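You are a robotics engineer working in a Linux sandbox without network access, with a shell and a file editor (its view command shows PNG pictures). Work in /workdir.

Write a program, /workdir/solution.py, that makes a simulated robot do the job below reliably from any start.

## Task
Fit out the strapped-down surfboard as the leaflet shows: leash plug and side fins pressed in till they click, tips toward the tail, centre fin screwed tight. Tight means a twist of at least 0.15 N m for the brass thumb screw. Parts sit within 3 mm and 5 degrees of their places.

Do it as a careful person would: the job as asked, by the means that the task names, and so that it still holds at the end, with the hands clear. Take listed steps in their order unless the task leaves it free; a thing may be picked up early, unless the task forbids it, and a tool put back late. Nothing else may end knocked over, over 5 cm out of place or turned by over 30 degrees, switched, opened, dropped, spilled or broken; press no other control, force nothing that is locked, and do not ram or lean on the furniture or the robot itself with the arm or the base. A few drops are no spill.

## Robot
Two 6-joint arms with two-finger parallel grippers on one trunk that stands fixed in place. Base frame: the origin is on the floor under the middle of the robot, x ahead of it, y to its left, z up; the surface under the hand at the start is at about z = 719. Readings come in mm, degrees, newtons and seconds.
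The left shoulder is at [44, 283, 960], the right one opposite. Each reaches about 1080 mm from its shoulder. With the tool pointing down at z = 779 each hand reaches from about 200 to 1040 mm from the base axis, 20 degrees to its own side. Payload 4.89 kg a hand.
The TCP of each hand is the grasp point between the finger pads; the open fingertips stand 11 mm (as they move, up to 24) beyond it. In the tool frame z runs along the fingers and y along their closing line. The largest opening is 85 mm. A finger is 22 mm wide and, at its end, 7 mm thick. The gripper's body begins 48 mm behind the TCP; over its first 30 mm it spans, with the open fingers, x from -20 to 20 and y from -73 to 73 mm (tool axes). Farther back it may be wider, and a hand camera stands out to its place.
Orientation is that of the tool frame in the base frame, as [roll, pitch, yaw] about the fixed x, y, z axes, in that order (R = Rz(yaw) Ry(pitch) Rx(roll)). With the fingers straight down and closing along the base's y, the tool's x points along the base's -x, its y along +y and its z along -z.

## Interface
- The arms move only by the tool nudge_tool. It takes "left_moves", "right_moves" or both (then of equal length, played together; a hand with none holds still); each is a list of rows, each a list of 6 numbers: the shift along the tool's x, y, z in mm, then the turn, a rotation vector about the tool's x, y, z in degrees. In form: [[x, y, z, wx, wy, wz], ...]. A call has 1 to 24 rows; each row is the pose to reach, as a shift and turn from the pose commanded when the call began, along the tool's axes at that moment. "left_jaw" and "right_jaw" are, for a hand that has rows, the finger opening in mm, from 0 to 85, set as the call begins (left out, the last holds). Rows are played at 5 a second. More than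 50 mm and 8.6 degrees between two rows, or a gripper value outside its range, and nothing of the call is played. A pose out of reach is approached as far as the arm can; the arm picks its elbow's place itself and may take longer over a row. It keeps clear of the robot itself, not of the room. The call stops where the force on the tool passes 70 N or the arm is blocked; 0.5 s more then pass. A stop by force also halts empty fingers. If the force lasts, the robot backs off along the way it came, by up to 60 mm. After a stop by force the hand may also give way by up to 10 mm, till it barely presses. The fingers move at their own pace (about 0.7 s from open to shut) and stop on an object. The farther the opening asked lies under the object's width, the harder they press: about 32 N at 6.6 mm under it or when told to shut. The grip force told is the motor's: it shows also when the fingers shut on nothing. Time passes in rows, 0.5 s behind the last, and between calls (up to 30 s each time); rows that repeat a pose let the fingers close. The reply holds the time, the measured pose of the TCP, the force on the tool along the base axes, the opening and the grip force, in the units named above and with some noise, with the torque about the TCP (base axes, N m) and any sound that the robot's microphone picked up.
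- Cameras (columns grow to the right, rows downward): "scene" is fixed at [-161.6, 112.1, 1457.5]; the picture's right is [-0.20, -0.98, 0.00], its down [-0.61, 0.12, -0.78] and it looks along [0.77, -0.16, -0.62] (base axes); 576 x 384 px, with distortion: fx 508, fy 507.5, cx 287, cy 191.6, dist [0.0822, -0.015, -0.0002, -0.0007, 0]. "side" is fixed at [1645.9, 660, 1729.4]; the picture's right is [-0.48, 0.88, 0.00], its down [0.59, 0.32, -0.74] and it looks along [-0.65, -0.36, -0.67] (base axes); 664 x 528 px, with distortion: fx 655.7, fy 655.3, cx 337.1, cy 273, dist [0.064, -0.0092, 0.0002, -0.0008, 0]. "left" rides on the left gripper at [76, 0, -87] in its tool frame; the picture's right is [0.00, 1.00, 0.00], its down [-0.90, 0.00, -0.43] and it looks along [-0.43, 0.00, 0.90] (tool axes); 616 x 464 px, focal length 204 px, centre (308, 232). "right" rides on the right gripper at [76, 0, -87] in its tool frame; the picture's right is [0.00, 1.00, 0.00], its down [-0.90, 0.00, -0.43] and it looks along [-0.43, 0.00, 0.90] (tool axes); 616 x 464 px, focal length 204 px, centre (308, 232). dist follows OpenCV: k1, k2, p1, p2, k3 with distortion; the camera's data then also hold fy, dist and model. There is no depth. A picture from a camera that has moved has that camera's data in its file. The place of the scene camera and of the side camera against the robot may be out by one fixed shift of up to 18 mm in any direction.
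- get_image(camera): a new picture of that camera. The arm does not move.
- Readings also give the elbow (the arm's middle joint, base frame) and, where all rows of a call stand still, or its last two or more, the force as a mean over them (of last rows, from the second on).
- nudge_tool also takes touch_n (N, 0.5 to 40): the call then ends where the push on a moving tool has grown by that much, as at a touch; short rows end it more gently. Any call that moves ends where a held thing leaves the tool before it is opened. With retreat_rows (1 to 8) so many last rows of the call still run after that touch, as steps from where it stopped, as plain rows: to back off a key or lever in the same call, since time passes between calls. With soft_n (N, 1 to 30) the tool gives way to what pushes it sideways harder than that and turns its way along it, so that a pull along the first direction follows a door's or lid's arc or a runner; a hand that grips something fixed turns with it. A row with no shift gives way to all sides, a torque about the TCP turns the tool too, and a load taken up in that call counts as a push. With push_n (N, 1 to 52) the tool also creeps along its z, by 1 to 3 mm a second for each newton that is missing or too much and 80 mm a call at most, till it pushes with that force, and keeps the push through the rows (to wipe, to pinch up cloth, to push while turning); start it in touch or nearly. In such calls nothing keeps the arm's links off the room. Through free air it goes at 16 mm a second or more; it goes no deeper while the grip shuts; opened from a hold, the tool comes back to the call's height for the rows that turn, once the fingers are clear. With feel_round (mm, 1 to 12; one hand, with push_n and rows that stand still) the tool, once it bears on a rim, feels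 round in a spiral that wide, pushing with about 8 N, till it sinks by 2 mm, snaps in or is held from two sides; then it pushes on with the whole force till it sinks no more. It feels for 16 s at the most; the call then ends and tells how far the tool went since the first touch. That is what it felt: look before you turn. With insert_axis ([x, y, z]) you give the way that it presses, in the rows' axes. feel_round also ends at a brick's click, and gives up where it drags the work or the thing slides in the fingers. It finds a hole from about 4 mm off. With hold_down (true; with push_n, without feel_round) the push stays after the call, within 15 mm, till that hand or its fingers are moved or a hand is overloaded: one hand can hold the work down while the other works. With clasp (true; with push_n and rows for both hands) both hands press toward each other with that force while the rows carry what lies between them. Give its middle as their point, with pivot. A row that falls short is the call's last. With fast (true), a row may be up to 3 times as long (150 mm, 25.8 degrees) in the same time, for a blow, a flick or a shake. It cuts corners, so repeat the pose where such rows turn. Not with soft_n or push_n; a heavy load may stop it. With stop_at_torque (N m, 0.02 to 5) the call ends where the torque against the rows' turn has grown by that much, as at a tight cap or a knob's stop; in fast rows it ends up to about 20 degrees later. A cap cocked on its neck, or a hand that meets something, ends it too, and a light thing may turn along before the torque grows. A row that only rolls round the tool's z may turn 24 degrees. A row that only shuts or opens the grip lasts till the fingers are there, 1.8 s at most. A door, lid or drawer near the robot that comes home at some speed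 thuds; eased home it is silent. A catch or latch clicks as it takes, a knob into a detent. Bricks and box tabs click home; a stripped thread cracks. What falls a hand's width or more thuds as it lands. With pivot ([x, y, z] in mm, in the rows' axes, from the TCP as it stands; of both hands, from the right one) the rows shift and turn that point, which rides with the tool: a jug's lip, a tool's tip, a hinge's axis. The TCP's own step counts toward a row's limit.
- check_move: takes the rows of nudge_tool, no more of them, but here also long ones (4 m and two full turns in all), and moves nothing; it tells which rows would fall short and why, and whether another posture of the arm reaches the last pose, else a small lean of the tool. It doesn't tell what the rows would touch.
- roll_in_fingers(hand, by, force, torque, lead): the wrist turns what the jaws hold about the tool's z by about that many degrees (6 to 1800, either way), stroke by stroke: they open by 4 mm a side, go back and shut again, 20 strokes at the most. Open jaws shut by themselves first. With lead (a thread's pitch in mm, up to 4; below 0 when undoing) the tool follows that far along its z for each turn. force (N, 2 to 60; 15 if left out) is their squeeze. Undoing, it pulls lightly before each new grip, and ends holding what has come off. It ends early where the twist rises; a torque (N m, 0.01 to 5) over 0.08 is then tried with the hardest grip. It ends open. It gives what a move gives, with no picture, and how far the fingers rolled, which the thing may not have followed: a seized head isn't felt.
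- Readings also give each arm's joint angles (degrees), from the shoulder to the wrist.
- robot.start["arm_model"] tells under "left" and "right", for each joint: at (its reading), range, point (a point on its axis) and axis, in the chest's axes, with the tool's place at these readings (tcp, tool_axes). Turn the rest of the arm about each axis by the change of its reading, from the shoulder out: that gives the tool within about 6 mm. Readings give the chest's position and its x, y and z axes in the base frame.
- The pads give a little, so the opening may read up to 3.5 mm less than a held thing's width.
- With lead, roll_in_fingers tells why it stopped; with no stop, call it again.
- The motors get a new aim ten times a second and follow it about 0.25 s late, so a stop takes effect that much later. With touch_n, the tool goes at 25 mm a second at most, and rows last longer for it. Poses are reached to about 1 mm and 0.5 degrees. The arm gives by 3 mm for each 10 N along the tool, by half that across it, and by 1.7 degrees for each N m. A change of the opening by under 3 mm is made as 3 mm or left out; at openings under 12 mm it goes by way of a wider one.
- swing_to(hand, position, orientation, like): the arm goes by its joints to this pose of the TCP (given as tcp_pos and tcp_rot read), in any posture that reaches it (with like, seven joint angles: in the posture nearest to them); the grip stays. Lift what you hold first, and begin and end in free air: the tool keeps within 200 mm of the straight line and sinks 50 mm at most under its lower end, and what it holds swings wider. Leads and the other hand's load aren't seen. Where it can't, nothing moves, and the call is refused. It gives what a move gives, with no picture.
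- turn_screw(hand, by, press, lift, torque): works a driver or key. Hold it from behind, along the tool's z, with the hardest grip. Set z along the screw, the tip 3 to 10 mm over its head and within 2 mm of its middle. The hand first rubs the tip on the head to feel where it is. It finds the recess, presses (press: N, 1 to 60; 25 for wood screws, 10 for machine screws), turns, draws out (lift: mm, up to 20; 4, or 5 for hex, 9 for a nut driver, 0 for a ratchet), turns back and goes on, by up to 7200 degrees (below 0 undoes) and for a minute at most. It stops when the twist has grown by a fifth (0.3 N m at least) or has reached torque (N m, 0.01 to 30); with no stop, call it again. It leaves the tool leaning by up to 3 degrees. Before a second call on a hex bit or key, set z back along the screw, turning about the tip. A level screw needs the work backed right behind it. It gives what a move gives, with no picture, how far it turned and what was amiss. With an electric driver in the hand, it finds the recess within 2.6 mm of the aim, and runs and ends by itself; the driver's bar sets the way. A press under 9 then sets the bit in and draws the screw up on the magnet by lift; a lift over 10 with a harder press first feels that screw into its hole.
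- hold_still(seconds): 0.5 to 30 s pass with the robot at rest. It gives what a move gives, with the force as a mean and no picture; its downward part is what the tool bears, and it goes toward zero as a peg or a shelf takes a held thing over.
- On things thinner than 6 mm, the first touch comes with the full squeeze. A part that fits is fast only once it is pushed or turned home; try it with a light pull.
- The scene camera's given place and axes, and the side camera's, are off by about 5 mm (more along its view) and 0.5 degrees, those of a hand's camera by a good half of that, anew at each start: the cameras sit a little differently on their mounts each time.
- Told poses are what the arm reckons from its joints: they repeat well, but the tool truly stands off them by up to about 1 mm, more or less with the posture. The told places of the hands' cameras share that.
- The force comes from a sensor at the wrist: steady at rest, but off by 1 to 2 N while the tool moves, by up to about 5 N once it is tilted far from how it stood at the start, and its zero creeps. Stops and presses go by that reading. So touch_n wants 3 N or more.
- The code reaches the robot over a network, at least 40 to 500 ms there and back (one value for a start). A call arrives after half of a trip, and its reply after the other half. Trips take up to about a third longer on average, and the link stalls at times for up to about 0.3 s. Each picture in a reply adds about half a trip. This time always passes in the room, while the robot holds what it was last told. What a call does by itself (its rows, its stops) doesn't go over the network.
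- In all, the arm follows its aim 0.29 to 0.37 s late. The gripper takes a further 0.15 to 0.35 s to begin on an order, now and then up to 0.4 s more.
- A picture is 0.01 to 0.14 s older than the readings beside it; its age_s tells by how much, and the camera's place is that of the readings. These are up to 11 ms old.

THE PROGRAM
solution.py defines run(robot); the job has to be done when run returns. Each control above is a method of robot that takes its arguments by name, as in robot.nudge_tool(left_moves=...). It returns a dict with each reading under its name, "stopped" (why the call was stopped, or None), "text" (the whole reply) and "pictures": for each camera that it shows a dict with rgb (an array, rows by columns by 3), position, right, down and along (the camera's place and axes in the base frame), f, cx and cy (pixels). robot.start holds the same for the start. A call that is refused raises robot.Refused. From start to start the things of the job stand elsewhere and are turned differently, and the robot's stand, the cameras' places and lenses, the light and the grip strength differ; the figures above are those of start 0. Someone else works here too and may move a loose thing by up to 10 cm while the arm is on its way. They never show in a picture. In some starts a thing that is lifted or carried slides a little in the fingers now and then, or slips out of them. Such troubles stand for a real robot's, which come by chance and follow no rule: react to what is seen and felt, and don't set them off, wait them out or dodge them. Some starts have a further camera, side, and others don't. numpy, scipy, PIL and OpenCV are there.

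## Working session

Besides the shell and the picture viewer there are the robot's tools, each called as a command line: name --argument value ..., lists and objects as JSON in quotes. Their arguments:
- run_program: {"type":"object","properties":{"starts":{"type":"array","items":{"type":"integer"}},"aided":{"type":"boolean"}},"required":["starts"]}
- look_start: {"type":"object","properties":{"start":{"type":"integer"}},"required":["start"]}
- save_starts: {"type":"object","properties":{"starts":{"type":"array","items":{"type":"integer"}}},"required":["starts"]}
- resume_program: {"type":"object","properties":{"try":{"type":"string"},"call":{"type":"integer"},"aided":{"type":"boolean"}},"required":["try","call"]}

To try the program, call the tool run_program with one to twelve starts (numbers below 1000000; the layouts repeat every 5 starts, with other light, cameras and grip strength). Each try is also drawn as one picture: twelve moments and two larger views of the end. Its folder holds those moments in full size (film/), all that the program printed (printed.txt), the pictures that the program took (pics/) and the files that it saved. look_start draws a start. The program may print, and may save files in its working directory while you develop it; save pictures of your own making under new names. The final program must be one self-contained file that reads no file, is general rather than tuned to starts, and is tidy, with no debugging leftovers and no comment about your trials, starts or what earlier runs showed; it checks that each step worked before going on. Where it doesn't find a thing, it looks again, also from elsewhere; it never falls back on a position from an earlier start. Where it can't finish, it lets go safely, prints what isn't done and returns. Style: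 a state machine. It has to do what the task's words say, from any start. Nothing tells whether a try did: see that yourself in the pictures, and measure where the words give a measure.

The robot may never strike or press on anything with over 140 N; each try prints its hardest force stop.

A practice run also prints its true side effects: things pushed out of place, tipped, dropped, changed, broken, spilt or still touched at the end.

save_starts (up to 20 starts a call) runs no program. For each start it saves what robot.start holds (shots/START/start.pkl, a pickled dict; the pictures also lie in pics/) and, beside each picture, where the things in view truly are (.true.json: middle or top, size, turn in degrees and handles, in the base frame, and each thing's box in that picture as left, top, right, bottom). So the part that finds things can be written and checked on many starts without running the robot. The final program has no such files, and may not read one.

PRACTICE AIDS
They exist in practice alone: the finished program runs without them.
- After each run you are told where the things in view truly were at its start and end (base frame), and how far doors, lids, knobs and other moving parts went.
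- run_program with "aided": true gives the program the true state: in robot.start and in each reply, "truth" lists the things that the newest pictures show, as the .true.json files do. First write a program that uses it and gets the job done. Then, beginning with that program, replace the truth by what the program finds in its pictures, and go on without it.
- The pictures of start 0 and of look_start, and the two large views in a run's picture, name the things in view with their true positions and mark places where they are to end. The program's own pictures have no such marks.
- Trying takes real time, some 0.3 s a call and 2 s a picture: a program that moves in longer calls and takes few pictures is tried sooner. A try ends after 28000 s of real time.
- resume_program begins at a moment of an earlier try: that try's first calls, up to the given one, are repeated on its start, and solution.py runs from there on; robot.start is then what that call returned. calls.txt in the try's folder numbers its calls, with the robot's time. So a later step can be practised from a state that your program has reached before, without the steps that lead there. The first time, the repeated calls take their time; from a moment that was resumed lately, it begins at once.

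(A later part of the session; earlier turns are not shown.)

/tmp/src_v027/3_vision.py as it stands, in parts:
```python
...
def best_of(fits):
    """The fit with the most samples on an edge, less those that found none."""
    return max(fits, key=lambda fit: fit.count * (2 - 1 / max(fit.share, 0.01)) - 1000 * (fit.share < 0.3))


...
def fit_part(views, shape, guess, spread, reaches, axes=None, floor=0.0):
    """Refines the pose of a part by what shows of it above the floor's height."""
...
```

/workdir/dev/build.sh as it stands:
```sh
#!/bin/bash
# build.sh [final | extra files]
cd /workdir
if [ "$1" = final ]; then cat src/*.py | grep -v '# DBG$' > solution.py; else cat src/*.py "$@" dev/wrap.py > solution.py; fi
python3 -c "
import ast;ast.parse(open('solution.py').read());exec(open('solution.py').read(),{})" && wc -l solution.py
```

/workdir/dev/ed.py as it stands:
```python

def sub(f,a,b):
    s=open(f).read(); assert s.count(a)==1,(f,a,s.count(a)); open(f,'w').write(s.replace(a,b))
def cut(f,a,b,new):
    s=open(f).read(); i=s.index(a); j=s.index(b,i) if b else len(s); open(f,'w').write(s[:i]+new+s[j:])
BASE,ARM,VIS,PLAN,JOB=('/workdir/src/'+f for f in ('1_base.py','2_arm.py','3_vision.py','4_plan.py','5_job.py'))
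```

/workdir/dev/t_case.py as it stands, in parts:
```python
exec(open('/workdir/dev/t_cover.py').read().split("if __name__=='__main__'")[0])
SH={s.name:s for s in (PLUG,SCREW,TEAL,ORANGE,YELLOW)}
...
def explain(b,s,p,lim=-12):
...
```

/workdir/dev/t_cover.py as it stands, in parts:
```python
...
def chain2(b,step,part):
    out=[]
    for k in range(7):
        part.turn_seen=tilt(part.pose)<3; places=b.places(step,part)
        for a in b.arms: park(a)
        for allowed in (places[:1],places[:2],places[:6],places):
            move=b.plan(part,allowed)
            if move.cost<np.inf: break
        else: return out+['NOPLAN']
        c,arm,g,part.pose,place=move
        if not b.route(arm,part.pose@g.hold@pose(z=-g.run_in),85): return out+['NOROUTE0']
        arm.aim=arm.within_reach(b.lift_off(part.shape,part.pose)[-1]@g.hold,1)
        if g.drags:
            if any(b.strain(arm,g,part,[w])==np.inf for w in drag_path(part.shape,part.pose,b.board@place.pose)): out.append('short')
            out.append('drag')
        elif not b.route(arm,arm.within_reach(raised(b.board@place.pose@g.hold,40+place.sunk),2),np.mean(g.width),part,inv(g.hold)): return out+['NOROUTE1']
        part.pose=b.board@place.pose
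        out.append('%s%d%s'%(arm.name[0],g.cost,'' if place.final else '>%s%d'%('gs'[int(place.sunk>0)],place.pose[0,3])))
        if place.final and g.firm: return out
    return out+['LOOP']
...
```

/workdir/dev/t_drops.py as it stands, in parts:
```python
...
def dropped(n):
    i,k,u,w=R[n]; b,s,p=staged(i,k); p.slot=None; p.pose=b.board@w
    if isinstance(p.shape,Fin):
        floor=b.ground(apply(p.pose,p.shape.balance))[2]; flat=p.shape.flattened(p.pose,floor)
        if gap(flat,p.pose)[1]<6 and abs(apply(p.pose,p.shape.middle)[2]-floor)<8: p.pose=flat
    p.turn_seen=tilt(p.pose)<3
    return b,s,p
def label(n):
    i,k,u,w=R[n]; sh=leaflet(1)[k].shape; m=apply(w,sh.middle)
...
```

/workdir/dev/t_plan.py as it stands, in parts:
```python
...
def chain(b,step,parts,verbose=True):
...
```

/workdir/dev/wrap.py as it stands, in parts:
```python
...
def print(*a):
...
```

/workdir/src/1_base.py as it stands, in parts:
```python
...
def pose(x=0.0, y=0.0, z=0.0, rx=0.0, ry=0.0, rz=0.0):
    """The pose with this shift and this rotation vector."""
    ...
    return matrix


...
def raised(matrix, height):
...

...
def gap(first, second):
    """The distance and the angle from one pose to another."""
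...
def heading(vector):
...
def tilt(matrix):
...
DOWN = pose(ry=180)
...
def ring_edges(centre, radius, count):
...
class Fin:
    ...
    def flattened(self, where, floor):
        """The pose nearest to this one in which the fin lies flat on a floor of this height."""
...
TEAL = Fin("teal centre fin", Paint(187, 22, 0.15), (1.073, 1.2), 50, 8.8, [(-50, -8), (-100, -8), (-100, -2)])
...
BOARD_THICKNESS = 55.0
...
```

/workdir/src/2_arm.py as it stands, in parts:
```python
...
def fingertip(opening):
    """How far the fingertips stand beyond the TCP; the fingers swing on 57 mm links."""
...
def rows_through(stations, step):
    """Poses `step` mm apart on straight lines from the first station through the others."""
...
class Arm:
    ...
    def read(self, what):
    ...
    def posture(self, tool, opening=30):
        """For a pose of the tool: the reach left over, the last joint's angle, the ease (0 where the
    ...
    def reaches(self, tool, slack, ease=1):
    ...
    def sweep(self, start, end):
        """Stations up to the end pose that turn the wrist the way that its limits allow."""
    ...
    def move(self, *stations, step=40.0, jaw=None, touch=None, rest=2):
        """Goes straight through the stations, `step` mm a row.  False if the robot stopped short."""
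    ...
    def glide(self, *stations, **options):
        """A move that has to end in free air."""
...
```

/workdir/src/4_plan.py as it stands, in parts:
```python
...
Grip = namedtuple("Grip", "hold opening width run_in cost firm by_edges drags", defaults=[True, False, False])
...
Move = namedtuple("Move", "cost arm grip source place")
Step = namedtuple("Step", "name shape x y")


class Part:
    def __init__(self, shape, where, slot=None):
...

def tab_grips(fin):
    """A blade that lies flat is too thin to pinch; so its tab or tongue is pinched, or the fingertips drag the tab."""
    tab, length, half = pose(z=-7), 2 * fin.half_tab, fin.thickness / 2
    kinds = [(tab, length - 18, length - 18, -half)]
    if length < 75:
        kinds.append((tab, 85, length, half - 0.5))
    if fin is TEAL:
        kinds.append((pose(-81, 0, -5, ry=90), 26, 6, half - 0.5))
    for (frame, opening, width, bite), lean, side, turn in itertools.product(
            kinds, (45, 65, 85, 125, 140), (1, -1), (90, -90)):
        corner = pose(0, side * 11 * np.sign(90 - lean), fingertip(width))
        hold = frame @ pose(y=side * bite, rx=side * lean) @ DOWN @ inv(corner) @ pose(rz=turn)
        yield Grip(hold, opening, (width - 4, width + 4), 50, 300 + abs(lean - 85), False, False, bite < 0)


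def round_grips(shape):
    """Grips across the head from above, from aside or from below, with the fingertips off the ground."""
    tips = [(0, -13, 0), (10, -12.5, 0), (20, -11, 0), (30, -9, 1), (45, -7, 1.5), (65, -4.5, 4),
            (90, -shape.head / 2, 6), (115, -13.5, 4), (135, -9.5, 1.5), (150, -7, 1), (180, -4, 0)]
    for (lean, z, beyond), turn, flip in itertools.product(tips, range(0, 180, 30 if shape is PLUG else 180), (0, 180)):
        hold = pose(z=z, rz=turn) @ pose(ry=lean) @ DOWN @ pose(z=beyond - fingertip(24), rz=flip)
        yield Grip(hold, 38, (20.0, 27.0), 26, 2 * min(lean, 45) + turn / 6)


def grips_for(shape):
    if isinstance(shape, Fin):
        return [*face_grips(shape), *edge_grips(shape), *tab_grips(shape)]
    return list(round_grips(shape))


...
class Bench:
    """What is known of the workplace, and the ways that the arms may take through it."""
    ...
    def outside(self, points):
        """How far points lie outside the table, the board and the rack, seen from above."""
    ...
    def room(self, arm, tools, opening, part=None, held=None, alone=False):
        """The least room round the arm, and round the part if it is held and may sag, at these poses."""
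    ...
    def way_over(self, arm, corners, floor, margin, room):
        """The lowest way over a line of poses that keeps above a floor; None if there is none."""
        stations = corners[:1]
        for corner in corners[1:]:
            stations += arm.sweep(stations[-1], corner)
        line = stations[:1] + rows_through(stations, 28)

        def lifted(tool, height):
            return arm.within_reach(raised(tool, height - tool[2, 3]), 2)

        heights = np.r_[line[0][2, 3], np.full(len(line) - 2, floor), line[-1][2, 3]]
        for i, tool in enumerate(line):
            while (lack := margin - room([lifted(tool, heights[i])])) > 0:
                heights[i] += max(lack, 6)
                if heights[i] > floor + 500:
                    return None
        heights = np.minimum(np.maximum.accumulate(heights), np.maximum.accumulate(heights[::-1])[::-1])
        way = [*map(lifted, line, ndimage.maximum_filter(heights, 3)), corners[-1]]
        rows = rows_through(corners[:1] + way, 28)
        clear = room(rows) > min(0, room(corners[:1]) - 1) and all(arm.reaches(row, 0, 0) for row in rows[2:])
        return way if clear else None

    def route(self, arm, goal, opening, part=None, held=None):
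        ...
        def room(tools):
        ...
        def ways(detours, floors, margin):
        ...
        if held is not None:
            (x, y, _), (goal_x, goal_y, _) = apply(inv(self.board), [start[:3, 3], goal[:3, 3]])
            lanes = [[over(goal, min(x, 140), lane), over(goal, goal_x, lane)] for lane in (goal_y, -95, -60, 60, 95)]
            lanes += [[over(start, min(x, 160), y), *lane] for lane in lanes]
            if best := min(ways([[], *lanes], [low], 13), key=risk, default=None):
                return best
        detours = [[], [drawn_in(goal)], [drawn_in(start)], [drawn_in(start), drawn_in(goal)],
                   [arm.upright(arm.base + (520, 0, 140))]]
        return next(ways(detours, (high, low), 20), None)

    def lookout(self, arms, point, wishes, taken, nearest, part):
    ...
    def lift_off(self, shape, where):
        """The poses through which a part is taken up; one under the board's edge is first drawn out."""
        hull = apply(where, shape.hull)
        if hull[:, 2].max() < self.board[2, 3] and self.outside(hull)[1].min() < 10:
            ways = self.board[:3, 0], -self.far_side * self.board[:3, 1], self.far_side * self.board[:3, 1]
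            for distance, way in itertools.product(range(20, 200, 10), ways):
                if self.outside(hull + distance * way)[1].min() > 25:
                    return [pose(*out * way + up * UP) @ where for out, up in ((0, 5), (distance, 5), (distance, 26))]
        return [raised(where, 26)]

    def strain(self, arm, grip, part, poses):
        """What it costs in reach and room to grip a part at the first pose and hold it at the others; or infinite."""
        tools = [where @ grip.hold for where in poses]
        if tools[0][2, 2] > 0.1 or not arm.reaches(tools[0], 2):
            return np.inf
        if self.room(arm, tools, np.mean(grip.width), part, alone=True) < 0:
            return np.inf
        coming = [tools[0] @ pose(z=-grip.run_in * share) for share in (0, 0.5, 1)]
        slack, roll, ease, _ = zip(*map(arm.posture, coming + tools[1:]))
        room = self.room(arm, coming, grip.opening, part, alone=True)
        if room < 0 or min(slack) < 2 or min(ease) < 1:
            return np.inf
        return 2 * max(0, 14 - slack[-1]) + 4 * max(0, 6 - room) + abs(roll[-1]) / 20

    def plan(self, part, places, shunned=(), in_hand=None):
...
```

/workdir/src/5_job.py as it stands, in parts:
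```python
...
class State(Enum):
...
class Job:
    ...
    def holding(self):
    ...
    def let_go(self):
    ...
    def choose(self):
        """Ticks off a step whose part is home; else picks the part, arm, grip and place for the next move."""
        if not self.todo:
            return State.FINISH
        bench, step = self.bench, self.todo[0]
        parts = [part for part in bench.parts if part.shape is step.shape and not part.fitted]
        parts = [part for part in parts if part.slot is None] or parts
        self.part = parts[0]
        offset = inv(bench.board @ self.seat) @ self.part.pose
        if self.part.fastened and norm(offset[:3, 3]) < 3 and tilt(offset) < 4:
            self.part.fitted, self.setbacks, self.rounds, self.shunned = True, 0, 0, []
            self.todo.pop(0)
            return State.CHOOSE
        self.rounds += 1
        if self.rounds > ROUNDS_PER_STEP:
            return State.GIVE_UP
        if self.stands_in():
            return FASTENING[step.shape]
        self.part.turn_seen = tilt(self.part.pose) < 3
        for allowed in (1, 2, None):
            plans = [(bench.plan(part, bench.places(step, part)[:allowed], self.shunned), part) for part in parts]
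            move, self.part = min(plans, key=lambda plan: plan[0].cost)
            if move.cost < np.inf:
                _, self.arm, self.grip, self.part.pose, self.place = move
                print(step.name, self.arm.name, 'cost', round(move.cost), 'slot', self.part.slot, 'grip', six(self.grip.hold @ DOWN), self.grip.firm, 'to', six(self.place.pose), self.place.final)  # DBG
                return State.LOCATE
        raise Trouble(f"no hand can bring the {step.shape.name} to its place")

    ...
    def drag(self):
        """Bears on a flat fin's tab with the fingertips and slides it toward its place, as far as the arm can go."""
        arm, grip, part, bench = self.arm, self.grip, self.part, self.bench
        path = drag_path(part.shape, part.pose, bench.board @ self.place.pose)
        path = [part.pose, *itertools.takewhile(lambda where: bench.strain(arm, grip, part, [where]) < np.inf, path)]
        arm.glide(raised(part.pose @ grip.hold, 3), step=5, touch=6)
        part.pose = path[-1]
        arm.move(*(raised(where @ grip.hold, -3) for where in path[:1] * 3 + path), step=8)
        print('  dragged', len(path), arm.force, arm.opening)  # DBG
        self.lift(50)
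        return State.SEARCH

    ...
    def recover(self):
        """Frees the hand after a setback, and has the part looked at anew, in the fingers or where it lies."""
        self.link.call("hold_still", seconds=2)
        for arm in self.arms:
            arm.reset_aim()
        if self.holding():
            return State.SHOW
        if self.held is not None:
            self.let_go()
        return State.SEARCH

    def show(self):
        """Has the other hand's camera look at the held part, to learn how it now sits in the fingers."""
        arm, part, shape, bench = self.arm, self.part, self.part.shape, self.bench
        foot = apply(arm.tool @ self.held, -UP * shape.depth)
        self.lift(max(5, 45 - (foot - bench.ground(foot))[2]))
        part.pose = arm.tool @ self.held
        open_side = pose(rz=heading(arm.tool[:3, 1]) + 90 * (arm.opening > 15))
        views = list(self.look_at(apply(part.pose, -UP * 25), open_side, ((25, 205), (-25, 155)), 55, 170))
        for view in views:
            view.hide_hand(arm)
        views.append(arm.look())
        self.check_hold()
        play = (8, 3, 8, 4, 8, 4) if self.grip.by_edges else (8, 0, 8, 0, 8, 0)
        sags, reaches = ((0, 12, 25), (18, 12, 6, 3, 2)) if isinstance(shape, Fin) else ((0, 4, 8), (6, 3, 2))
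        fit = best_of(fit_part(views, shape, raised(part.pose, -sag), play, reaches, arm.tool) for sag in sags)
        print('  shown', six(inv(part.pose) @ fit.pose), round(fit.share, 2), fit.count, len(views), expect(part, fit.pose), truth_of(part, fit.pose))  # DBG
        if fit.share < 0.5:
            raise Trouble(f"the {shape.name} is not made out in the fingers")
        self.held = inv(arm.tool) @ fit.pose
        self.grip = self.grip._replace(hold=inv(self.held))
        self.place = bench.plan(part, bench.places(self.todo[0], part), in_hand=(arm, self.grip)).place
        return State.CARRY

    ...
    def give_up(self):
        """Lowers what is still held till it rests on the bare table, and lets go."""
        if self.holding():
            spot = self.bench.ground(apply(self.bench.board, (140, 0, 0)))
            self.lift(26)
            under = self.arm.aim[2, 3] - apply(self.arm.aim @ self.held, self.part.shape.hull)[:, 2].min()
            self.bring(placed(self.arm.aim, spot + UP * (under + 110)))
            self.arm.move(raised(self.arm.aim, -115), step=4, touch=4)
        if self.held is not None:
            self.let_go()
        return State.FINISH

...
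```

```bash
cd /workdir && cat > /tmp/e.py <<'E'
exec(open('/workdir/dev/ed.py').read())
cut(JOB,'''        """Lowers what is still held till it rests on the bare table''','''        if self.held is not None:
            self.let_go()
        return State.FINISH''','''        """Lowers what is still held till it rests on something, and lets go."""
        if self.holding():
            self.arm.move(raised(self.arm.aim, self.bench.table - self.arm.aim[2, 3]), step=4, touch=4)
''')
sub(JOB,'''        sags, reaches = ((0, 12, 25), (18, 12, 6, 3, 2)) if isinstance(shape, Fin) else ((0, 4, 8), (6, 3, 2))
        fit = best_of(fit_part(views, shape, raised(part.pose, -sag), play, reaches, arm.tool) for sag in sags)
''','''        sags, reaches = (range(0, 70, 15), (18, 12, 6, 3, 2)) if isinstance(shape, Fin) else ((0, 4, 8), (6, 3, 2))
        fit = best_of(fit_part(views, shape, raised(arm.tool @ pose(ry=turn) @ self.held, -sag), play, reaches, arm.tool)
                      for sag in sags for turn in (0, -15, 15))
''')
sub(JOB,'''        self.grip = self.grip._replace(hold=inv(self.held))
''','''        self.grip = self.grip._replace(hold=inv(self.held), firm=self.grip.firm and gap(part.pose, fit.pose)[0] < 25)
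''')
sub(JOB,'''        arm.glide(raised(part.pose @ grip.hold, 3), step=5, touch=6)
        part.pose = path[-1]
        arm.move(*(raised(where @ grip.hold, -3) for where in path[:1] * 3 + path), step=8)
''','''        arm.glide(raised(part.pose @ grip.hold, 4), step=5, touch=6)
        part.pose = path[-1]
        arm.move(*(raised(bench.flattened(part.shape, where) @ grip.hold, -3) for where in path[:1] * 3 + path), step=8)
''')
sub(JOB,"for allowed in (1, 2, None):","for allowed in (1, 2, 6, None):")
E
python3 /tmp/e.py; sleep 420; cat /tmp/drops.txt
```

```text
6 L0 k0 u0.66 [ 36 -61 -82] t0 h-16 NOPLAN
20 L0 k2 u0.03 [ 212 -165  -77] t62 h-176 NOPLAN
21 L0 k2 u0.13 [ 162 -104  -77] t62 h137 NOPLAN
22 L0 k2 u0.28 [ 106 -126  -79] t89 h-104 NOPLAN
25 L0 k2 u0.57 [-66 -94  12] t89 h179 NOPLAN
26 L0 k2 u0.62 [-104  -91   12] t89 h175 NOPLAN
27 L0 k2 u0.71 [-144  -93   12] t89 h177 NOPLAN
28 L0 k2 u0.83 [-227 -101   12] t89 h-176 NOPLAN
29 L0 k2 u0.97 [-216    6   13] t62 h128 NOPLAN
34 L0 k3 u0.41 [ 90  60 -31] t0 h3 NOROUTE1
55 L0 k5 u0.54 [102 105 -88] t91 h84 NOPLAN
57 L0 k5 u0.70 [-36 160 -67] t122 h-11 NOPLAN
91 L1 k2 u0.19 [115 -92 -79] t89 h159 NOPLAN
92 L1 k2 u0.22 [125 -67 -79] t89 h122 NOPLAN
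93 L1 k2 u0.32 [ 66 -98 -79] t89 h179 NOPLAN
95 L1 k2 u0.52 [-33 -72  12] t89 h129 NOPLAN
96 L1 k2 u0.67 [-109 -106   13] t62 h-159 NOPLAN
97 L1 k2 u0.71 [-175  -99   12] t89 h-167 NOPLAN
98 L1 k2 u0.89 [-207  -26   12] t89 h108 NOPLAN
99 L1 k2 u0.99 [-202   24   12] t89 h93 NOPLAN
113 L1 k4 u0.39 [105   7 -88] t90 h92 NOPLAN
127 L1 k5 u0.73 [ 87 104 -88] t91 h-1 NOPLAN
138 L1 k6 u0.80 [  -345  -1491 -20080] t34 h28 FLOOR
163 L2 k2 u0.37 [ 57 -96 -79] t89 h172 NOPLAN
164 L2 k2 u0.45 [  -221   -550 -15423] t97 h22 FLOOR
165 L2 k2 u0.60 [ -99 -100   12] t89 h-171 NOPLAN
166 L2 k2 u0.69 [-150  -91   12] t89 h175 NOPLAN
167 L2 k2 u0.78 [-207 -104   12] t89 h-142 NOPLAN
168 L2 k2 u0.81 [-231  -85   12] t89 h171 NOPLAN
169 L2 k2 u0.96 [-199   11   12] t89 h88 NOPLAN
175 L2 k3 u0.59 [-53 -22  47] t41 h89 NOPLAN
197 L2 k5 u0.78 [-52 131   3] t91 h89 NOPLAN
198 L2 k5 u0.81 [-55  37   4] t89 h-89 NOPLAN
200 L2 k6 u0.05 [   337   -819 -21991] t93 h-50 FLOOR
202 L2 k6 u0.21 [ 121 -141  -66] t124 h179 NOPLAN
208 L2 k6 u0.86 [  -459  -1534 -20447] t54 h-140 FLOOR
217 L3 k0 u0.71 [ 64 -65 -79] t90 h179 NOPLAN
231 L3 k2 u0.16 [135 -95 -79] t89 h146 NOPLAN
232 L3 k2 u0.24 [ 82 -93 -79] t89 h170 NOPLAN
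233 L3 k2 u0.33 [ 89 -71 -79] t89 h83 NOPLAN
234 L3 k2 u0.47 [  -7 -113   12] t89 h-157 NOPLAN
235 L3 k2 u0.60 [-94 -94  12] t89 h175 NOPLAN
236 L3 k2 u0.70 [-151  -98   12] t89 h-178 NOPLAN
237 L3 k2 u0.77 [-191  -88   12] t89 h166 NOPLAN
238 L3 k2 u0.88 [-202  -32   12] t89 h93 NOPLAN
239 L3 k2 u0.95 [-200   13   12] t89 h95 NOPLAN
265 L3 k5 u0.50 [ 71  28 -88] t91 h107 NOPLAN
278 L3 k6 u0.82 [   -51  -1587 -25091] t104 h53 FLOOR
300 L4 k2 u0.08 [ 178 -125  -79] t89 h146 NOPLAN
301 L4 k2 u0.14 [ 165 -113  -79] t89 h151 NOPLAN
303 L4 k2 u0.37 [  62 -121  -79] t89 h-127 NOPLAN
304 L4 k2 u0.41 [  36 -115  -79] t89 h-126 NOPLAN
305 L4 k2 u0.60 [-82 -86  12] t89 h166 NOPLAN
306 L4 k2 u0.68 [-143  -94   12] t89 h179 NOPLAN
307 L4 k2 u0.78 [-203 -105   12] t89 h-164 NOPLAN
308 L4 k2 u0.81 [-206 -115   12] t89 h-143 NOPLAN
309 L4 k2 u0.95 [-197   14   12] t89 h85 NOPLAN
```

```bash
cd /workdir && python3 - <<'E'
exec(open('/workdir/dev/ed.py').read())
sub('/workdir/dev/t_drops.py',"    p.turn_seen=tilt(p.pose)<3\n","    elif 5<tilt(p.pose)<175: p.pose=pose(*p.pose[:3,3],rz=heading(-p.pose[:3,2]))@pose(ry=-round(tilt(p.pose)/2+.1)*2)\n    p.turn_seen=tilt(p.pose)<3\n")
E
OMP_NUM_THREADS=1 timeout 570 python3 dev/t_drops.py bad
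```

```text
6 L0 k0 u0.66 [ 36 -61 -82] t0 h-16 NOPLAN
34 L0 k3 u0.41 [ 90  60 -31] t0 h3 NOROUTE1
55 L0 k5 u0.54 [102 105 -88] t91 h84 NOPLAN
57 L0 k5 u0.70 [-36 160 -67] t122 h-11 NOPLAN
113 L1 k4 u0.39 [105   7 -88] t90 h92 NOPLAN
127 L1 k5 u0.73 [ 87 104 -88] t91 h-1 NOPLAN
169 L2 k2 u0.96 [-199   11   12] t89 h88 NOPLAN
175 L2 k3 u0.59 [-53 -22  47] t41 h89 NOPLAN
197 L2 k5 u0.78 [-52 131   3] t91 h89 NOPLAN
198 L2 k5 u0.81 [-55  37   4] t89 h-89 NOPLAN
202 L2 k6 u0.21 [ 121 -141  -66] t124 h179 NOPLAN
239 L3 k2 u0.95 [-200   13   12] t89 h95 NOPLAN
265 L3 k5 u0.50 [ 71  28 -88] t91 h107 NOPLAN
304 L4 k2 u0.41 [  36 -115  -79] t89 h-126 NOPLAN
305 L4 k2 u0.60 [-82 -86  12] t89 h166 NOROUTE0
313 L4 k3 u0.38 [ 97  58 -31] t0 h-13 NOROUTE1
336 L4 k5 u0.68 [ 11 161 -67] t122 h-11 NOPLAN
342 L4 k6 u0.23 [ 122 -143  -66] t124 h-179 NOPLAN
[1, 0, 4, 3, 1, 7, 2] of 350
```

```bash
cd /workdir && cat > dev/t_exp.py <<'E'
exec(open('/workdir/dev/t_drops.py').read().split("if __name__=='__main__':\n    try")[0])
for n in map(int,sys.argv[2:]):
    b,s,p=dropped(n); print(label(n)); explain(b,s,p,-int(sys.argv[1]))
E
OMP_NUM_THREADS=1 python3 dev/t_exp.py 4 6 55 57 113 169 175 198 202 265 304 | cut -c1-150 | awk '/^[0-9]/{c=0} {if(c++<8)print}'
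```

```text
6 L0 k0 u0.66 [ 36 -61 -82] t0 h-16
places 15 dragable ...............
   left 95  lean 45 s316 e3.2 -3 t3 b14[ 31 -84 -44] xx.............
   left 95  lean 45 s316 e3.2 -3 t3 b8[ 31 -84 -44] xx.............
55 L0 k5 u0.54 [102 105 -88] t91 h84
places 60 dragable ................x.x.......................xxx.xxxxx.xxxxx.xx
   left 375 E lean 20 s176 e3.3 -1 t0 b8[143  94 -88] .......x....x.x.x.x.x.x.x.x..x.x.x..........................
   right 335 E lean 0 s161 e8.9 2 t0 b8[ 77 141 -85] ..............x.x.x.x.x.x.x..x.x.x..........................
   right 375 E lean 20 s149 e7.3 -1 t0 b8[143  94 -88] ................x.x.x.x.x.x..x.x.x..........................
57 L0 k5 u0.70 [-36 160 -67] t122 h-11
places 42 dragable ..........................................
113 L1 k4 u0.39 [105   7 -88] t90 h92
places 56 dragable .................x.x............xxxxxxxxxxxxxxxxxxxxxxxx
   left 335 E lean 20 s115 e1.9 1 t0 b12[161  18 -86] .....x.x.x.x.x.x......xx.x..............................
   left 315 E lean 20 s115 e9.5 1 t0 b8[ 72  46 -86] .....x.x.x.x.x........xx.x..............................
   left 355 E lean 0 s217 e2.5 3 t0 b6[ 53  44 -33] .....x.x.x.x.x.x.x.x..xx.x..............................
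   left 335 E lean 0 s217 e11.6 3 t0 b2[ 53  44 -33] .....x.x.x.x.x...x.x..xx.x..............................
   right 335 E lean 20 s110 e6.3 1 t0 b12[161  18 -86] ...............x.x.x..xx.x..............................
   right 315 E lean 20 s110 e7.5 1 t0 b8[ 72  46 -86] ...............x.x.x..xx.x..............................
169 L2 k2 u0.96 [-199   11   12] t89 h88
places 26 dragable ..........................
   left 90  lean 0 s28 e11.6 1 t0 b14[-177    3   14] ..xxx.xxxxxxxxxx...xxxxxxx
   left 90  lean 25 s144 e11.2 1 t0 b14[-177   -5   13] .xxx...xxxxxxxx.....xxxxxx
   left 90  lean 45 s201 e10.8 -1 t0 b14[-177   -3   12] .xx....xxxxxxx............
   right 90  lean 25 s50 e2.7 1 t0 b8[-177   -5   13] ..x........x.xx........x..
   right 90  lean 25 s50 e8.3 1 t0 b14[-177   -5   13] ..x........xxxx........xxx
   right 90  lean 45 s91 e2.4 -1 t0 b8[-177   -3   12] .xx........x.x............
175 L2 k3 u0.59 [-53 -22  47] t41 h89
places 35 dragable ...................................
   left 335 E lean 49 s149 e8.3 -4 t3 b8[-86   1 106] .............x.x.x.x.x.............
   left 375 E lean 68 s167 e0.4 -3 t3 b14[-86  -2 106] .......x.x.x.x.x.x.x.x.............
   left 355 E lean 68 s167 e9.2 -3 t3 b8[-86  -2 106] .............x.x.x.x.x.............
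   left 340 D lean 4 s73 e11.4 10 t0 b22[-62 -35 126] .........x.x.x.x.x.x.x........x...x
   left 320 D lean 24 s154 e0.8 6 t0 b8[-23 -78  10] .......x.x.x.x.x.x.x.x........x.x.x
   left 320 D lean 24 s154 e10.0 6 t0 b14[-23 -78  10] .........x.x.x.x.x.x.x........x...x
198 L2 k5 u0.81 [-55  37   4] t89 h-89
places 60 dragable .............................................xx....x....x...
   right 300 D lean 5 s-3 e1.4 10 t0 b8[-34  84  14] ...........x...x.x.x.x.x.x..x.x.x.....................x.xx..
   right 300  lean 5 s-1 e1.4 9 t0 b8[-17  84  13] ...........x...x.x.x.x.x.x..x.x.x.....................x.xx..
202 L2 k6 u0.21 [ 121 -141  -66] t124 h179
places 41 dragable .........................................
   left 340 D lean 71 s47 e0.0 1 t0 b6[ 215 -205  -75] .....x............................x......
   left 355 D lean 64 s13 e0.4 -2 t0 b7[ 244 -209  -61] ..................................x......
   left 355 D lean 64 s13 e0.4 -2 t0 b3[ 244 -209  -61] ..................................x......
   right 355 D lean 64 s458 e2.3 -2 t0 b7[ 244 -209  -61] ................x.x.x.x.x.x.x.x.x........
   right 355 D lean 64 s458 e2.3 -2 t0 b3[ 244 -209  -61] ..................x.x.x.x.x.x.x.x........
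   right 355 D lean 64 s93 e4.2 -3 t0 b7[244 -72 -61] .............x...x.x.x.x.x.x.x.x.........
265 L3 k5 u0.50 [ 71  28 -88] t91 h107
places 65 dragable ................x.x....................xxxxxxxxxxxxxxxxxxxxxxxxxx
304 L4 k2 u0.41 [  36 -115  -79] t89 h-126
places 26 dragable ..........................
```

```bash
cd /workdir && cat > /tmp/e.py <<'E'
exec(open('/workdir/dev/ed.py').read())
cut(PLAN,"def tab_grips(fin):","def round_grips",'''def flat_grips(fin):
    """A blade that lies flat is too thin to pinch; so its tab or tongue is pinched, or the fingertips drag it."""
    tab, length, half = pose(z=-7), 2 * fin.half_tab, fin.thickness / 2
    kinds = [(tab, length - 18, length - 18, -half, 300)]
    kinds += [(fin.chord @ pose(z=-20, ry=turn), 28, 28, 0.5 - half, 400) for turn in (0, 60, 120)]
    if length < 75:
        kinds.append((tab, 85, length, half - 0.5, 300))
    if fin is TEAL:
        kinds.append((pose(-81, 0, -5, ry=90), 26, 6, half - 0.5, 300))
    for (frame, opening, width, bite, cost), lean, side, turn in itertools.product(
            kinds, (45, 65, 85, 125, 140), (1, -1), (90, -90)):
        corner = pose(0, side * 11 * np.sign(90 - lean), fingertip(width))
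        hold = frame @ pose(y=side * bite, rx=side * lean) @ DOWN @ inv(corner) @ pose(rz=turn)
        yield Grip(hold, opening, (width - 4, width + 4), 50, cost + abs(lean - 85), False, False, bite < 0)


''')
sub(PLAN,"*tab_grips(shape)","*flat_grips(shape)")
sub(PLAN,'''        if self.room(arm, tools, np.mean(grip.width), part, alone=True) < 0:
            return np.inf
''','''        shut = self.room(arm, tools, np.mean(grip.width), part, alone=True)
        if shut < -BRUSH:
            return np.inf
''')
sub(PLAN,'''        if room < 0 or min(slack) < 2 or min(ease) < 1:
            return np.inf
        return 2 * max(0, 14 - slack[-1]) + 4 * max(0, 6 - room) + abs(roll[-1]) / 20
''','''        if room < -BRUSH or min(slack) < 2 or min(ease) < 1:
            return np.inf
        brushes = min(room, shut) < 0
        return 2 * max(0, 14 - slack[-1]) + 4 * max(0, 6 - room) + abs(roll[-1]) / 20 + LAST_RESORT * brushes
''')
sub(PLAN,'''Step = namedtuple("Step", "name shape x y")
''','''Step = namedtuple("Step", "name shape x y")
BRUSH = 3.5             # how far the balls round a hand may cut into something, where nothing else will do
LAST_RESORT = 5000      # what that costs
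''')
sub(JOB,"            if move.cost < np.inf:","            if move.cost < (LAST_RESORT if allowed else np.inf):")
sub('/workdir/dev/t_cover.py',"if move.cost<np.inf: break","if move.cost<(np.inf if allowed is places else LAST_RESORT): break")
sub('/workdir/dev/t_cover.py',"        c,arm,g,part.pose,place=move\n","        c,arm,g,part.pose,place=move\n        if c>LAST_RESORT: out.append('!')\n")
E
python3 /tmp/e.py; OMP_NUM_THREADS=1 timeout 570 python3 dev/t_drops.py 6 34 55 57 113 127 169 175 197 198 202 239 265 304 305 313 336 342
```

```text
6 L0 k0 u0.66 [ 36 -61 -82] t0 h-16 ! r65
34 L0 k3 u0.41 [ 90  60 -31] t0 h3 NOROUTE1
55 L0 k5 u0.54 [102 105 -88] t91 h84 drag l400>g146 r305>s-150 l0
57 L0 k5 u0.70 [-36 160 -67] t122 h-11 NOPLAN
113 L1 k4 u0.39 [105   7 -88] t90 h92 drag l400>g145 l335>g-386 l305 l0
127 L1 k5 u0.73 [ 87 104 -88] t91 h-1 drag r400>g146 r305>s355 l0
169 L2 k2 u0.96 [-199   11   12] t89 h88 ! NOROUTE0
175 L2 k3 u0.59 [-53 -22  47] t41 h89 ! l335>g-75 l305 l150
197 L2 k5 u0.78 [-52 131   3] t91 h89 drag r440>g-29 NOROUTE1
198 L2 k5 u0.81 [-55  37   4] t89 h-89 ! drag r400>g-33 r300>g280 r315>s355 r45
202 L2 k6 u0.21 [ 121 -141  -66] t124 h179 NOPLAN
239 L3 k2 u0.95 [-200   13   12] t89 h95 ! NOROUTE0
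265 L3 k5 u0.50 [ 71  28 -88] t91 h107 short drag r420>g96 l305>s-150 r30
304 L4 k2 u0.41 [  36 -115  -79] t89 h-126 NOPLAN
305 L4 k2 u0.60 [-82 -86  12] t89 h166 NOROUTE0
313 L4 k3 u0.38 [ 97  58 -31] t0 h-13 NOROUTE1
336 L4 k5 u0.68 [ 11 161 -67] t122 h-11 NOPLAN
342 L4 k6 u0.23 [ 122 -143  -66] t124 h-179 NOPLAN
[0, 0, 4, 2, 0, 3, 2] of 350
```

```bash
cd /workdir && cat > dev/t_route.py <<'E'
exec(open('/workdir/dev/t_drops.py').read().split("if __name__=='__main__':\n    try")[0])
_r=Bench.route
def route(b,arm,goal,opening,part=None,held=None):
    w=_r(b,arm,goal,opening,part,held)
    if not w:
        start=arm.aim; st=[start]+arm.sweep(start,goal); I=inv(b.board)
        rows=[start]+rows_through(st,40)
        for t in rows[::max(1,len(rows)//7)]+[goal]:
            p=arm.posture(t); print('  ',arm.name,(I@t)[:3,3].round(),(I@t)[:3,2],'slack %.0f roll %.0f ease %.1f'%(p.slack,p.roll,p.ease),'room %.0f'%b.room(arm,[t],opening,part,held))
    return w
Bench.route=route
for n in map(int,sys.argv[1:]): print(label(n)); print(chain2(*dropped(n)))
E
OMP_NUM_THREADS=1 python3 dev/t_route.py 34 197 305 169
```

```text
34 L0 k3 u0.41 [ 90  60 -31] t0 h3
   left [110.  61.  46.] [-0.57 -0.04 -0.82] slack 143 roll 90 ease 4.5 room -5
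   left [76. 68. 55.] [-0.57 -0.04 -0.82] slack 139 roll 93 ease 4.5 room -30
   left [41. 75. 65.] [-0.57 -0.03 -0.82] slack 134 roll 97 ease 4.5 room -30
   left [ 6. 82. 74.] [-0.57 -0.03 -0.82] slack 126 roll 100 ease 4.5 room -29
   left [-28.  88.  84.] [-0.57 -0.02 -0.82] slack 117 roll 103 ease 4.6 room -30
   left [-63.  95.  93.] [-0.57 -0.02 -0.82] slack 107 roll 107 ease 4.7 room -29
   left [-98. 102. 103.] [-0.57 -0.02 -0.82] slack 95 roll 110 ease 4.7 room -23
   left [-132.  108.  112.] [-0.57 -0.01 -0.82] slack 81 roll 113 ease 4.8 room -13
   left [-167.  115.  122.] [-0.57 -0.01 -0.82] slack 67 roll 115 ease 4.9 room -4
   left [-202.  122.  131.] [-0.57 -0.01 -0.82] slack 51 roll 118 ease 5.1 room 6
   left [-236.  128.  141.] [-0.57 -0.   -0.82] slack 33 roll 121 ease 5.1 room 15
   left [-271.  135.  150.] [-0.57 -0.   -0.82] slack 15 roll 123 ease 4.9 room 25
   left [-271.  135.  150.] [-0.57  0.   -0.82] slack 15 roll 123 ease 4.9 room 25
['NOROUTE1']
197 L2 k5 u0.78 [-52 131   3] t91 h89
   right [-39.  31.  46.] [-0.4  -0.14 -0.91] slack 60 roll -94 ease 6.4 room 10
   right [-47.  19.  47.] [-0.4  -0.1  -0.91] slack 77 roll -87 ease 6.5 room -1
   right [-56.   6.  48.] [-0.4  -0.06 -0.92] slack 94 roll -80 ease 6.7 room -16
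   right [-64.  -6.  49.] [-0.39 -0.02 -0.92] slack 109 roll -72 ease 7.0 room -24
   right [-72. -19.  50.] [-0.38  0.02 -0.93] slack 123 roll -65 ease 7.3 room -19
   right [-80. -31.  52.] [-0.36  0.06 -0.93] slack 135 roll -57 ease 7.7 room -5
   right [-89. -44.  53.] [-0.34  0.1  -0.94] slack 146 roll -50 ease 8.2 room -14
   right [-97. -56.  54.] [-0.34  0.14 -0.93] slack 159 roll -42 ease 8.5 room -10
   right [-105.  -69.   55.] [-0.33  0.18 -0.93] slack 171 roll -35 ease 8.9 room 7
   right [-114.  -81.   56.] [-0.32  0.22 -0.92] slack 182 roll -27 ease 9.3 room 24
   right [-122.  -94.   57.] [-0.3   0.26 -0.92] slack 191 roll -20 ease 9.9 room 26
   right [-130. -106.   59.] [-0.28  0.3  -0.91] slack 198 roll -13 ease 10.5 room 27
   right [-138. -119.   60.] [-0.26  0.33 -0.91] slack 204 roll -5 ease 11.1 room 28
   right [-138. -119.   60.] [-0.26  0.33 -0.91] slack 204 roll -5 ease 11.1 room 28
['drag', 'r440>g-29', 'NOROUTE1']
305 L4 k2 u0.60 [-82 -86  12] t89 h166
   left [-220. -424.  291.] [-0.  0. -1.] slack 326 roll 0 ease 6.3 room 284
   left [-204. -378.  260.] [ 0.06 -0.01 -1.  ] slack 327 roll 20 ease 7.2 room 250
   left [-189. -333.  228.] [ 0.11 -0.02 -0.99] slack 323 roll 39 ease 8.3 room 215
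   left [-173. -287.  196.] [ 0.17 -0.04 -0.98] slack 312 roll 59 ease 9.5 room 180
   left [-157. -241.  164.] [ 0.23 -0.05 -0.97] slack 298 roll 78 ease 9.4 room 146
   left [-140. -191.  130.] [ 0.29 -0.06 -0.96] slack 276 roll 99 ease 7.3 room 110
   left [-121. -136.   92.] [ 0.35 -0.08 -0.93] slack 245 roll 123 ease 4.9 room 62
   left [-102.  -81.   53.] [ 0.41 -0.1  -0.91] slack 207 roll 146 ease 2.6 room -3
   left [-102.  -81.   53.] [ 0.41 -0.1  -0.91] slack 207 roll 146 ease 2.6 room -3
['NOROUTE0']
169 L2 k2 u0.96 [-199   11   12] t89 h88
   left [-656. -489.  284.] [-0.  0. -1.] slack 326 roll 0 ease 6.3 room 277
   left [-605. -434.  259.] [-0. -0. -1.] slack 329 roll -2 ease 7.1 room 251
   left [-554. -378.  233.] [-0. -0. -1.] slack 321 roll -4 ease 8.3 room 226
   left [-504. -322.  208.] [-0. -0. -1.] slack 303 roll -4 ease 9.8 room 200
   left [-453. -267.  183.] [-0. -0. -1.] slack 274 roll -3 ease 11.5 room 175
   left [-402. -211.  157.] [-0. -0. -1.] slack 237 roll -3 ease 11.6 room 150
   left [-351. -156.  132.] [-0. -0. -1.] slack 193 roll -4 ease 11.6 room 124
   left [-301. -100.  107.] [-0.  0. -1.] slack 142 roll -5 ease 11.6 room 99
   left [-250.  -45.   81.] [-0.  0. -1.] slack 87 roll -5 ease 11.6 room 61
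   left [-199.   11.   56.] [-0. -0. -1.] slack 28 roll -4 ease 11.6 room -0
   left [-199.   11.   56.] [-0. -0. -1.] slack 28 roll -4 ease 11.6 room -0
['!', 'NOROUTE0']
```

```bash
cd /workdir && cat > /tmp/e.py <<'E'
exec(open('/workdir/dev/ed.py').read())
sub(PLAN,"clear = room(rows) > min(0, room(corners[:1]) - 1) and all(arm.reaches(row, 0, 0) for row in rows[2:])\n        return way if clear else None","clear = room(rows) > min(0, room(corners[:1]) - 1, max(-10, room(corners[-1:]) - 1))\n        return way if clear and all(arm.reaches(row, 0, 0) for row in rows[2:]) else None")
sub(PLAN,"if hull[:, 2].max() < self.board[2, 3] and self.outside(hull)[1].min() < 10:","if hull[:, 2].min() < self.board[2, 3] - BOARD_THICKNESS and self.outside(hull)[1].min() < 10:")
sub(PLAN,"        return next(ways(detours, (high, low), 20), None)\n","""        sidesteps = [[pose(*way) @ start] for way in ring_edges((0, 0, 0), 90, 6)[:, 0]]
        return next(itertools.chain(ways(detours, (high, low), 20), ways(sidesteps, [low], 3)), None)
""")
sub(PLAN,"one under the board's edge is first drawn out","one at or under the board's edge is first drawn out")
E
python3 /tmp/e.py; OMP_NUM_THREADS=1 timeout 570 python3 dev/t_drops.py 34 169 197 239 305 313;  OMP_NUM_THREADS=1 python3 dev/t_case.py 028_start42 | head -3
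```

```text
34 L0 k3 u0.41 [ 90  60 -31] t0 h3 l35
169 L2 k2 u0.96 [-199   11   12] t89 h88 ! l90>g-286 l0
197 L2 k5 u0.78 [-52 131   3] t91 h89 drag r440>g-29 r320>g-132 r345 r45
239 L3 k2 u0.95 [-200   13   12] t89 h95 ! r90>g-286 l20
305 L4 k2 u0.60 [-82 -86  12] t89 h166 l90
313 L4 k3 u0.38 [ 97  58 -31] t0 h-13 l10
[0, 0, 1, 0, 0, 2, 2] of 350
028_start42 far front fin [ 316.43 -108.71  -68.92   85.85   31.87   31.87]
['drag', 'r400>g377', 'r305>s-300', 'l0>s-300', 'l150'] 24
```

```bash
cd /workdir && cat > dev/i_all.py <<'E'
SALT = 1
WHERE = (0.03, 0.95)
DROP = ("centre fin", "far front fin", "near front fin", "far rear fin", "near rear fin")
KEEP = DROP + ("leash plug", "thumb screw")
E
dev/build.sh dev/i_all.py dev/inject.py
```

```text
1977 solution.py
```

run_program --starts '[0,1,2,3,4]' --aided true

```text
start 0: the program ran to its end; ended at 2104 s after 651 calls; force stops 0; side effects: none; picture: runs/029_start0/film.png
truly, at the start (base frame, mm): teal centre fin middle [439.0, -121.0, 798.0], turned -129.0 degrees; orange side fin middle [386.0, -103.0, 787.0], turned -129.0 degrees; orange side fin middle [510.0, -203.0, 787.0], turned -129.0 degrees; yellow side fin middle [346.0, -68.0, 776.0], turned -129.0 degrees; yellow side fin middle [470.0, -168.0, 776.0], turned -129.0 degrees; brass thumb screw middle [415.0, 11.0, 741.0], turned -129.0 degrees; red leash plug middle [465.0, -30.0, 746.0], turned -133.0 degrees; leaflet middle [791.0, -195.0, 852.0], turned -130.0 degrees
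truly, at the end (base frame, mm): teal centre fin middle [787.0, 201.0, 869.0], turned -129.0 degrees; orange side fin middle [760.0, 58.0, 722.0], turned -45.0 degrees; orange side fin middle [786.0, 415.0, 859.0], turned -129.0 degrees; yellow side fin middle [724.0, 299.0, 850.0], turned 51.0 degrees; yellow side fin middle [470.0, -168.0, 776.0], turned -129.0 degrees; brass thumb screw middle [837.0, 262.0, 813.0], turned -60.0 degrees; red leash plug middle [710.0, 106.0, 803.0], turned -129.0 degrees
INJECT centre fin [291. -59.  58.]
CARRY: the teal centre fin is not in the fingers
INJECT far front fin [-48.  45. 148.]
CARRY: the orange side fin is not in the fingers
The orange side fin is nowhere to be seen.
SKIP far front fin
INJECT near front fin [-48. -60. 116.]
CARRY: the orange side fin is not in the fingers
ENTER: the orange side fin touches too early
INJECT far rear fin [136. -46.  38.]
CARRY: the yellow side fin is not in the fingers
CARRY: the left arm stopped: stopped in row 3 (left hand): the force on the tool changed by as much as was asked; the commanded pose now lies on the row's line,
CARRY: the left arm stopped: stopped in row 4 (left hand): the force on the tool changed by as much as was asked; the commanded pose now lies on the row's line,
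CARRY: the left arm stopped: stopped in row 3 (left hand): the force on the tool changed by as much as was asked; the commanded pose now lies on the row's line,
CARRY: the left arm stopped: stopped in row 4 (left hand): the force on the tool changed by as much as was asked; the commanded pose now lies on the row's line,
SKIP far rear fin
CHOOSE: no hand can bring the yellow side fin to its place
CHOOSE: no hand can bring the yellow side fin to its place
CHOOSE: no hand can bring the yellow side fin to its place
CHOOSE: no hand can bring the yellow side fin to its place
CHOOSE: no hand can bring the yellow side fin to its place
SKIP near rear fin
All parts are fitted.
snaps 2 tight 1

start 1: the program ran to its end; ended at 2356 s after 734 calls; force stops 0; side effects: none; picture: runs/029_start1/film.png
truly, at the start (base frame, mm): teal centre fin middle [485.0, -61.0, 794.0], turned -122.0 degrees; orange side fin middle [429.0, -50.0, 783.0], turned -122.0 degrees; orange side fin middle [564.0, -134.0, 783.0], turned -122.0 degrees; yellow side fin middle [386.0, -20.0, 773.0], turned -122.0 degrees; yellow side fin middle [521.0, -104.0, 773.0], turned -122.0 degrees; brass thumb screw middle [444.0, 67.0, 737.0], turned -122.0 degrees; red leash plug middle [494.0, 32.0, 743.0], turned -117.0 degrees; leaflet middle [876.0, -130.0, 848.0], turned -108.0 degrees
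truly, at the end (base frame, mm): teal centre fin middle [791.0, 299.0, 866.0], turned -122.0 degrees; orange side fin middle [678.0, -84.0, 718.0], turned 165.0 degrees; orange side fin middle [765.0, 513.0, 855.0], turned -122.0 degrees; yellow side fin middle [894.0, 258.0, 845.0], turned -122.0 degrees; yellow side fin middle [708.0, 374.0, 845.0], turned -122.0 degrees; brass thumb screw middle [833.0, 367.0, 809.0], turned -118.0 degrees; red leash plug middle [727.0, 196.0, 800.0], turned 58.0 degrees; truck hanger middle [258.0, -737.0, 795.0], turned -122.0 degrees; leaflet middle [580.0, -878.0, 848.0], turned -122.0 degrees
INJECT centre fin [174. -10. 103.]
CARRY: the teal centre fin is not in the fingers
INJECT far front fin [151.  52.  89.]
CARRY: the orange side fin is not in the fingers
CHOOSE: no hand can bring the orange side fin to its place
CHOOSE: no hand can bring the orange side fin to its place
CHOOSE: no hand can bring the orange side fin to its place
CHOOSE: no hand can bring the orange side fin to its place
SKIP far front fin
INJECT near front fin [157. -53.  59.]
CARRY: the orange side fin is not in the fingers
DRAG: the part slipped out of the left hand
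INJECT far rear fin [-90. 110. 103.]
CARRY: the yellow side fin is not in the fingers
INJECT near rear fin [125. -60.  84.]
CARRY: the yellow side fin is not in the fingers
All parts are fitted.
snaps 4 tight 1

start 2: the program ran to its end; ended at 2170 s after 720 calls; force stops 0; side effects: none; picture: runs/029_start2/film.png
truly, at the start (base frame, mm): teal centre fin middle [708.0, -456.0, 804.0], turned -99.0 degrees; orange side fin middle [653.0, -467.0, 793.0], turned -99.0 degrees; orange side fin middle [810.0, -492.0, 793.0], turned -99.0 degrees; yellow side fin middle [601.0, -457.0, 782.0], turned -99.0 degrees; yellow side fin middle [758.0, -481.0, 782.0], turned -99.0 degrees; brass thumb screw middle [621.0, -354.0, 746.0], turned -99.0 degrees; red leash plug middle [678.0, -368.0, 752.0], turned -101.0 degrees
truly, at the end (base frame, mm): teal centre fin middle [848.0, -4.0, 875.0], turned -99.0 degrees; orange side fin middle [1007.0, 140.0, 865.0], turned -99.0 degrees; orange side fin middle [741.0, 182.0, 865.0], turned -99.0 degrees; yellow side fin middle [960.0, -2.0, 854.0], turned -99.0 degrees; yellow side fin middle [743.0, 32.0, 854.0], turned -99.0 degrees; brass thumb screw middle [861.0, 75.0, 818.0], turned -63.0 degrees; red leash plug middle [830.0, -124.0, 809.0], turned -98.0 degrees
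INJECT centre fin [-47. -60. 132.]
CARRY: the teal centre fin is not in the fingers
INJECT far front fin [-283.   44.  103.]
CARRY: the orange side fin is not in the fingers
INJECT near front fin [-101.  -60.  120.]
CARRY: the orange side fin is not in the fingers
INJECT far rear fin [ 331. -145.   41.]
CARRY: the yellow side fin is not in the fingers
INJECT near rear fin [ 72. -69. 105.]
CARRY: the yellow side fin is not in the fingers
All parts are fitted.
snaps 5 tight 1

start 3: the program ran to its end; ended at 2760 s after 936 calls; force stops 0; side effects: none; picture: runs/029_start3/film.png
truly, at the start (base frame, mm): teal centre fin middle [665.0, -516.0, 801.0], turned -104.0 degrees; orange side fin middle [608.0, -522.0, 790.0], turned -104.0 degrees; orange side fin middle [763.0, -560.0, 790.0], turned -104.0 degrees; yellow side fin middle [557.0, -507.0, 779.0], turned -104.0 degrees; yellow side fin middle [712.0, -545.0, 779.0], turned -104.0 degrees; brass thumb screw middle [586.0, -406.0, 743.0], turned -104.0 degrees; red leash plug middle [645.0, -427.0, 749.0], turned -110.0 degrees
truly, at the end (base frame, mm): teal centre fin middle [844.0, -78.0, 872.0], turned -104.0 degrees; orange side fin middle [1015.0, 52.0, 862.0], turned -103.0 degrees; orange side fin middle [753.0, 117.0, 862.0], turned -104.0 degrees; yellow side fin middle [679.0, -43.0, 815.0], turned 114.0 degrees; yellow side fin middle [790.0, -37.0, 815.0], turned -125.0 degrees; brass thumb screw middle [863.0, 0.0, 815.0], turned -99.0 degrees; red leash plug middle [815.0, -196.0, 806.0], turned -104.0 degrees
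INJECT centre fin [191. -15.  58.]
CARRY: the teal centre fin is not in the fingers
GRASP: the part slipped out of the right hand
INJECT far front fin [-283.  -57.  103.]
CARRY: the orange side fin is not in the fingers
ENTER: the orange side fin does not go in
INJECT near front fin [ 86. -60. 114.]
CARRY: the orange side fin is not in the fingers
INJECT far rear fin [ 273. -121.   39.]
CARRY: the yellow side fin is not in the fingers
GRASP: the part slipped out of the right hand
CARRY: the part slipped out of the right hand
CARRY: the part slipped out of the right hand
CARRY: the part slipped out of the right hand
SKIP far rear fin
INJECT near rear fin [-130. -110.  179.]
CARRY: the yellow side fin is not in the fingers
CHOOSE: no hand can bring the yellow side fin to its place
CHOOSE: no hand can bring the yellow side fin to its place
CHOOSE: no hand can bring the yellow side fin to its place
CHOOSE: no hand can bring the yellow side fin to its place
SKIP near rear fin
All parts are fitted.
snaps 3 tight 1

start 4: the program ran to its end; ended at 3078 s after 901 calls; force stops 0; side effects: fin large1 on the floor; picture: runs/029_start4/film.png
truly, at the start (base frame, mm): teal centre fin middle [462.0, -69.0, 797.0], turned -121.0 degrees; orange side fin middle [406.0, -59.0, 786.0], turned -121.0 degrees; orange side fin middle [543.0, -140.0, 786.0], turned -121.0 degrees; yellow side fin middle [362.0, -30.0, 775.0], turned -121.0 degrees; yellow side fin middle [498.0, -111.0, 775.0], turned -121.0 degrees; brass thumb screw middle [419.0, 59.0, 739.0], turned -121.0 degrees; red leash plug middle [456.0, 25.0, 745.0], turned -123.0 degrees; leaflet middle [903.0, -42.0, 851.0], turned -106.0 degrees
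truly, at the end (base frame, mm): teal centre fin middle [760.0, 298.0, 868.0], turned -121.0 degrees; orange side fin middle [962.0, 373.0, 858.0], turned -121.0 degrees; orange side fin middle [424.0, 1939.0, 1.0], turned 172.0 degrees; yellow side fin middle [458.0, -116.0, 739.0], turned -145.0 degrees; yellow side fin middle [499.0, -111.0, 775.0], turned -121.0 degrees; brass thumb screw middle [801.0, 367.0, 811.0], turned -91.0 degrees; red leash plug middle [698.0, 194.0, 802.0], turned -121.0 degrees; truck hanger middle [249.0, -749.0, 798.0], turned -121.0 degrees; leaflet middle [574.0, -884.0, 851.0], turned -121.0 degrees
INJECT centre fin [109. -31. 137.]
CARRY: the teal centre fin is not in the fingers
INJECT far front fin [ 347. -104.   48.]
CARRY: the orange side fin is not in the fingers
ENTER: the part slipped out of the left hand
INJECT near front fin [140. -60.  97.]
CARRY: the orange side fin is not in the fingers
GRASP: the part slipped out of the left hand
The orange side fin is nowhere to be seen.
SKIP near front fin
INJECT far rear fin [244. -21.  33.]
CARRY: the yellow side fin is not in the fingers
GRASP: the part slipped out of the left hand
ENTER: the yellow side fin does not go in
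CARRY: the left arm fell short by 94 mm
CARRY: the left arm fell short by 91 mm
SKIP far rear fin
GIVE_UP: the left arm fell short by 33 mm
Not done: far rear fin, near rear fin
snaps 2 tight 1
```

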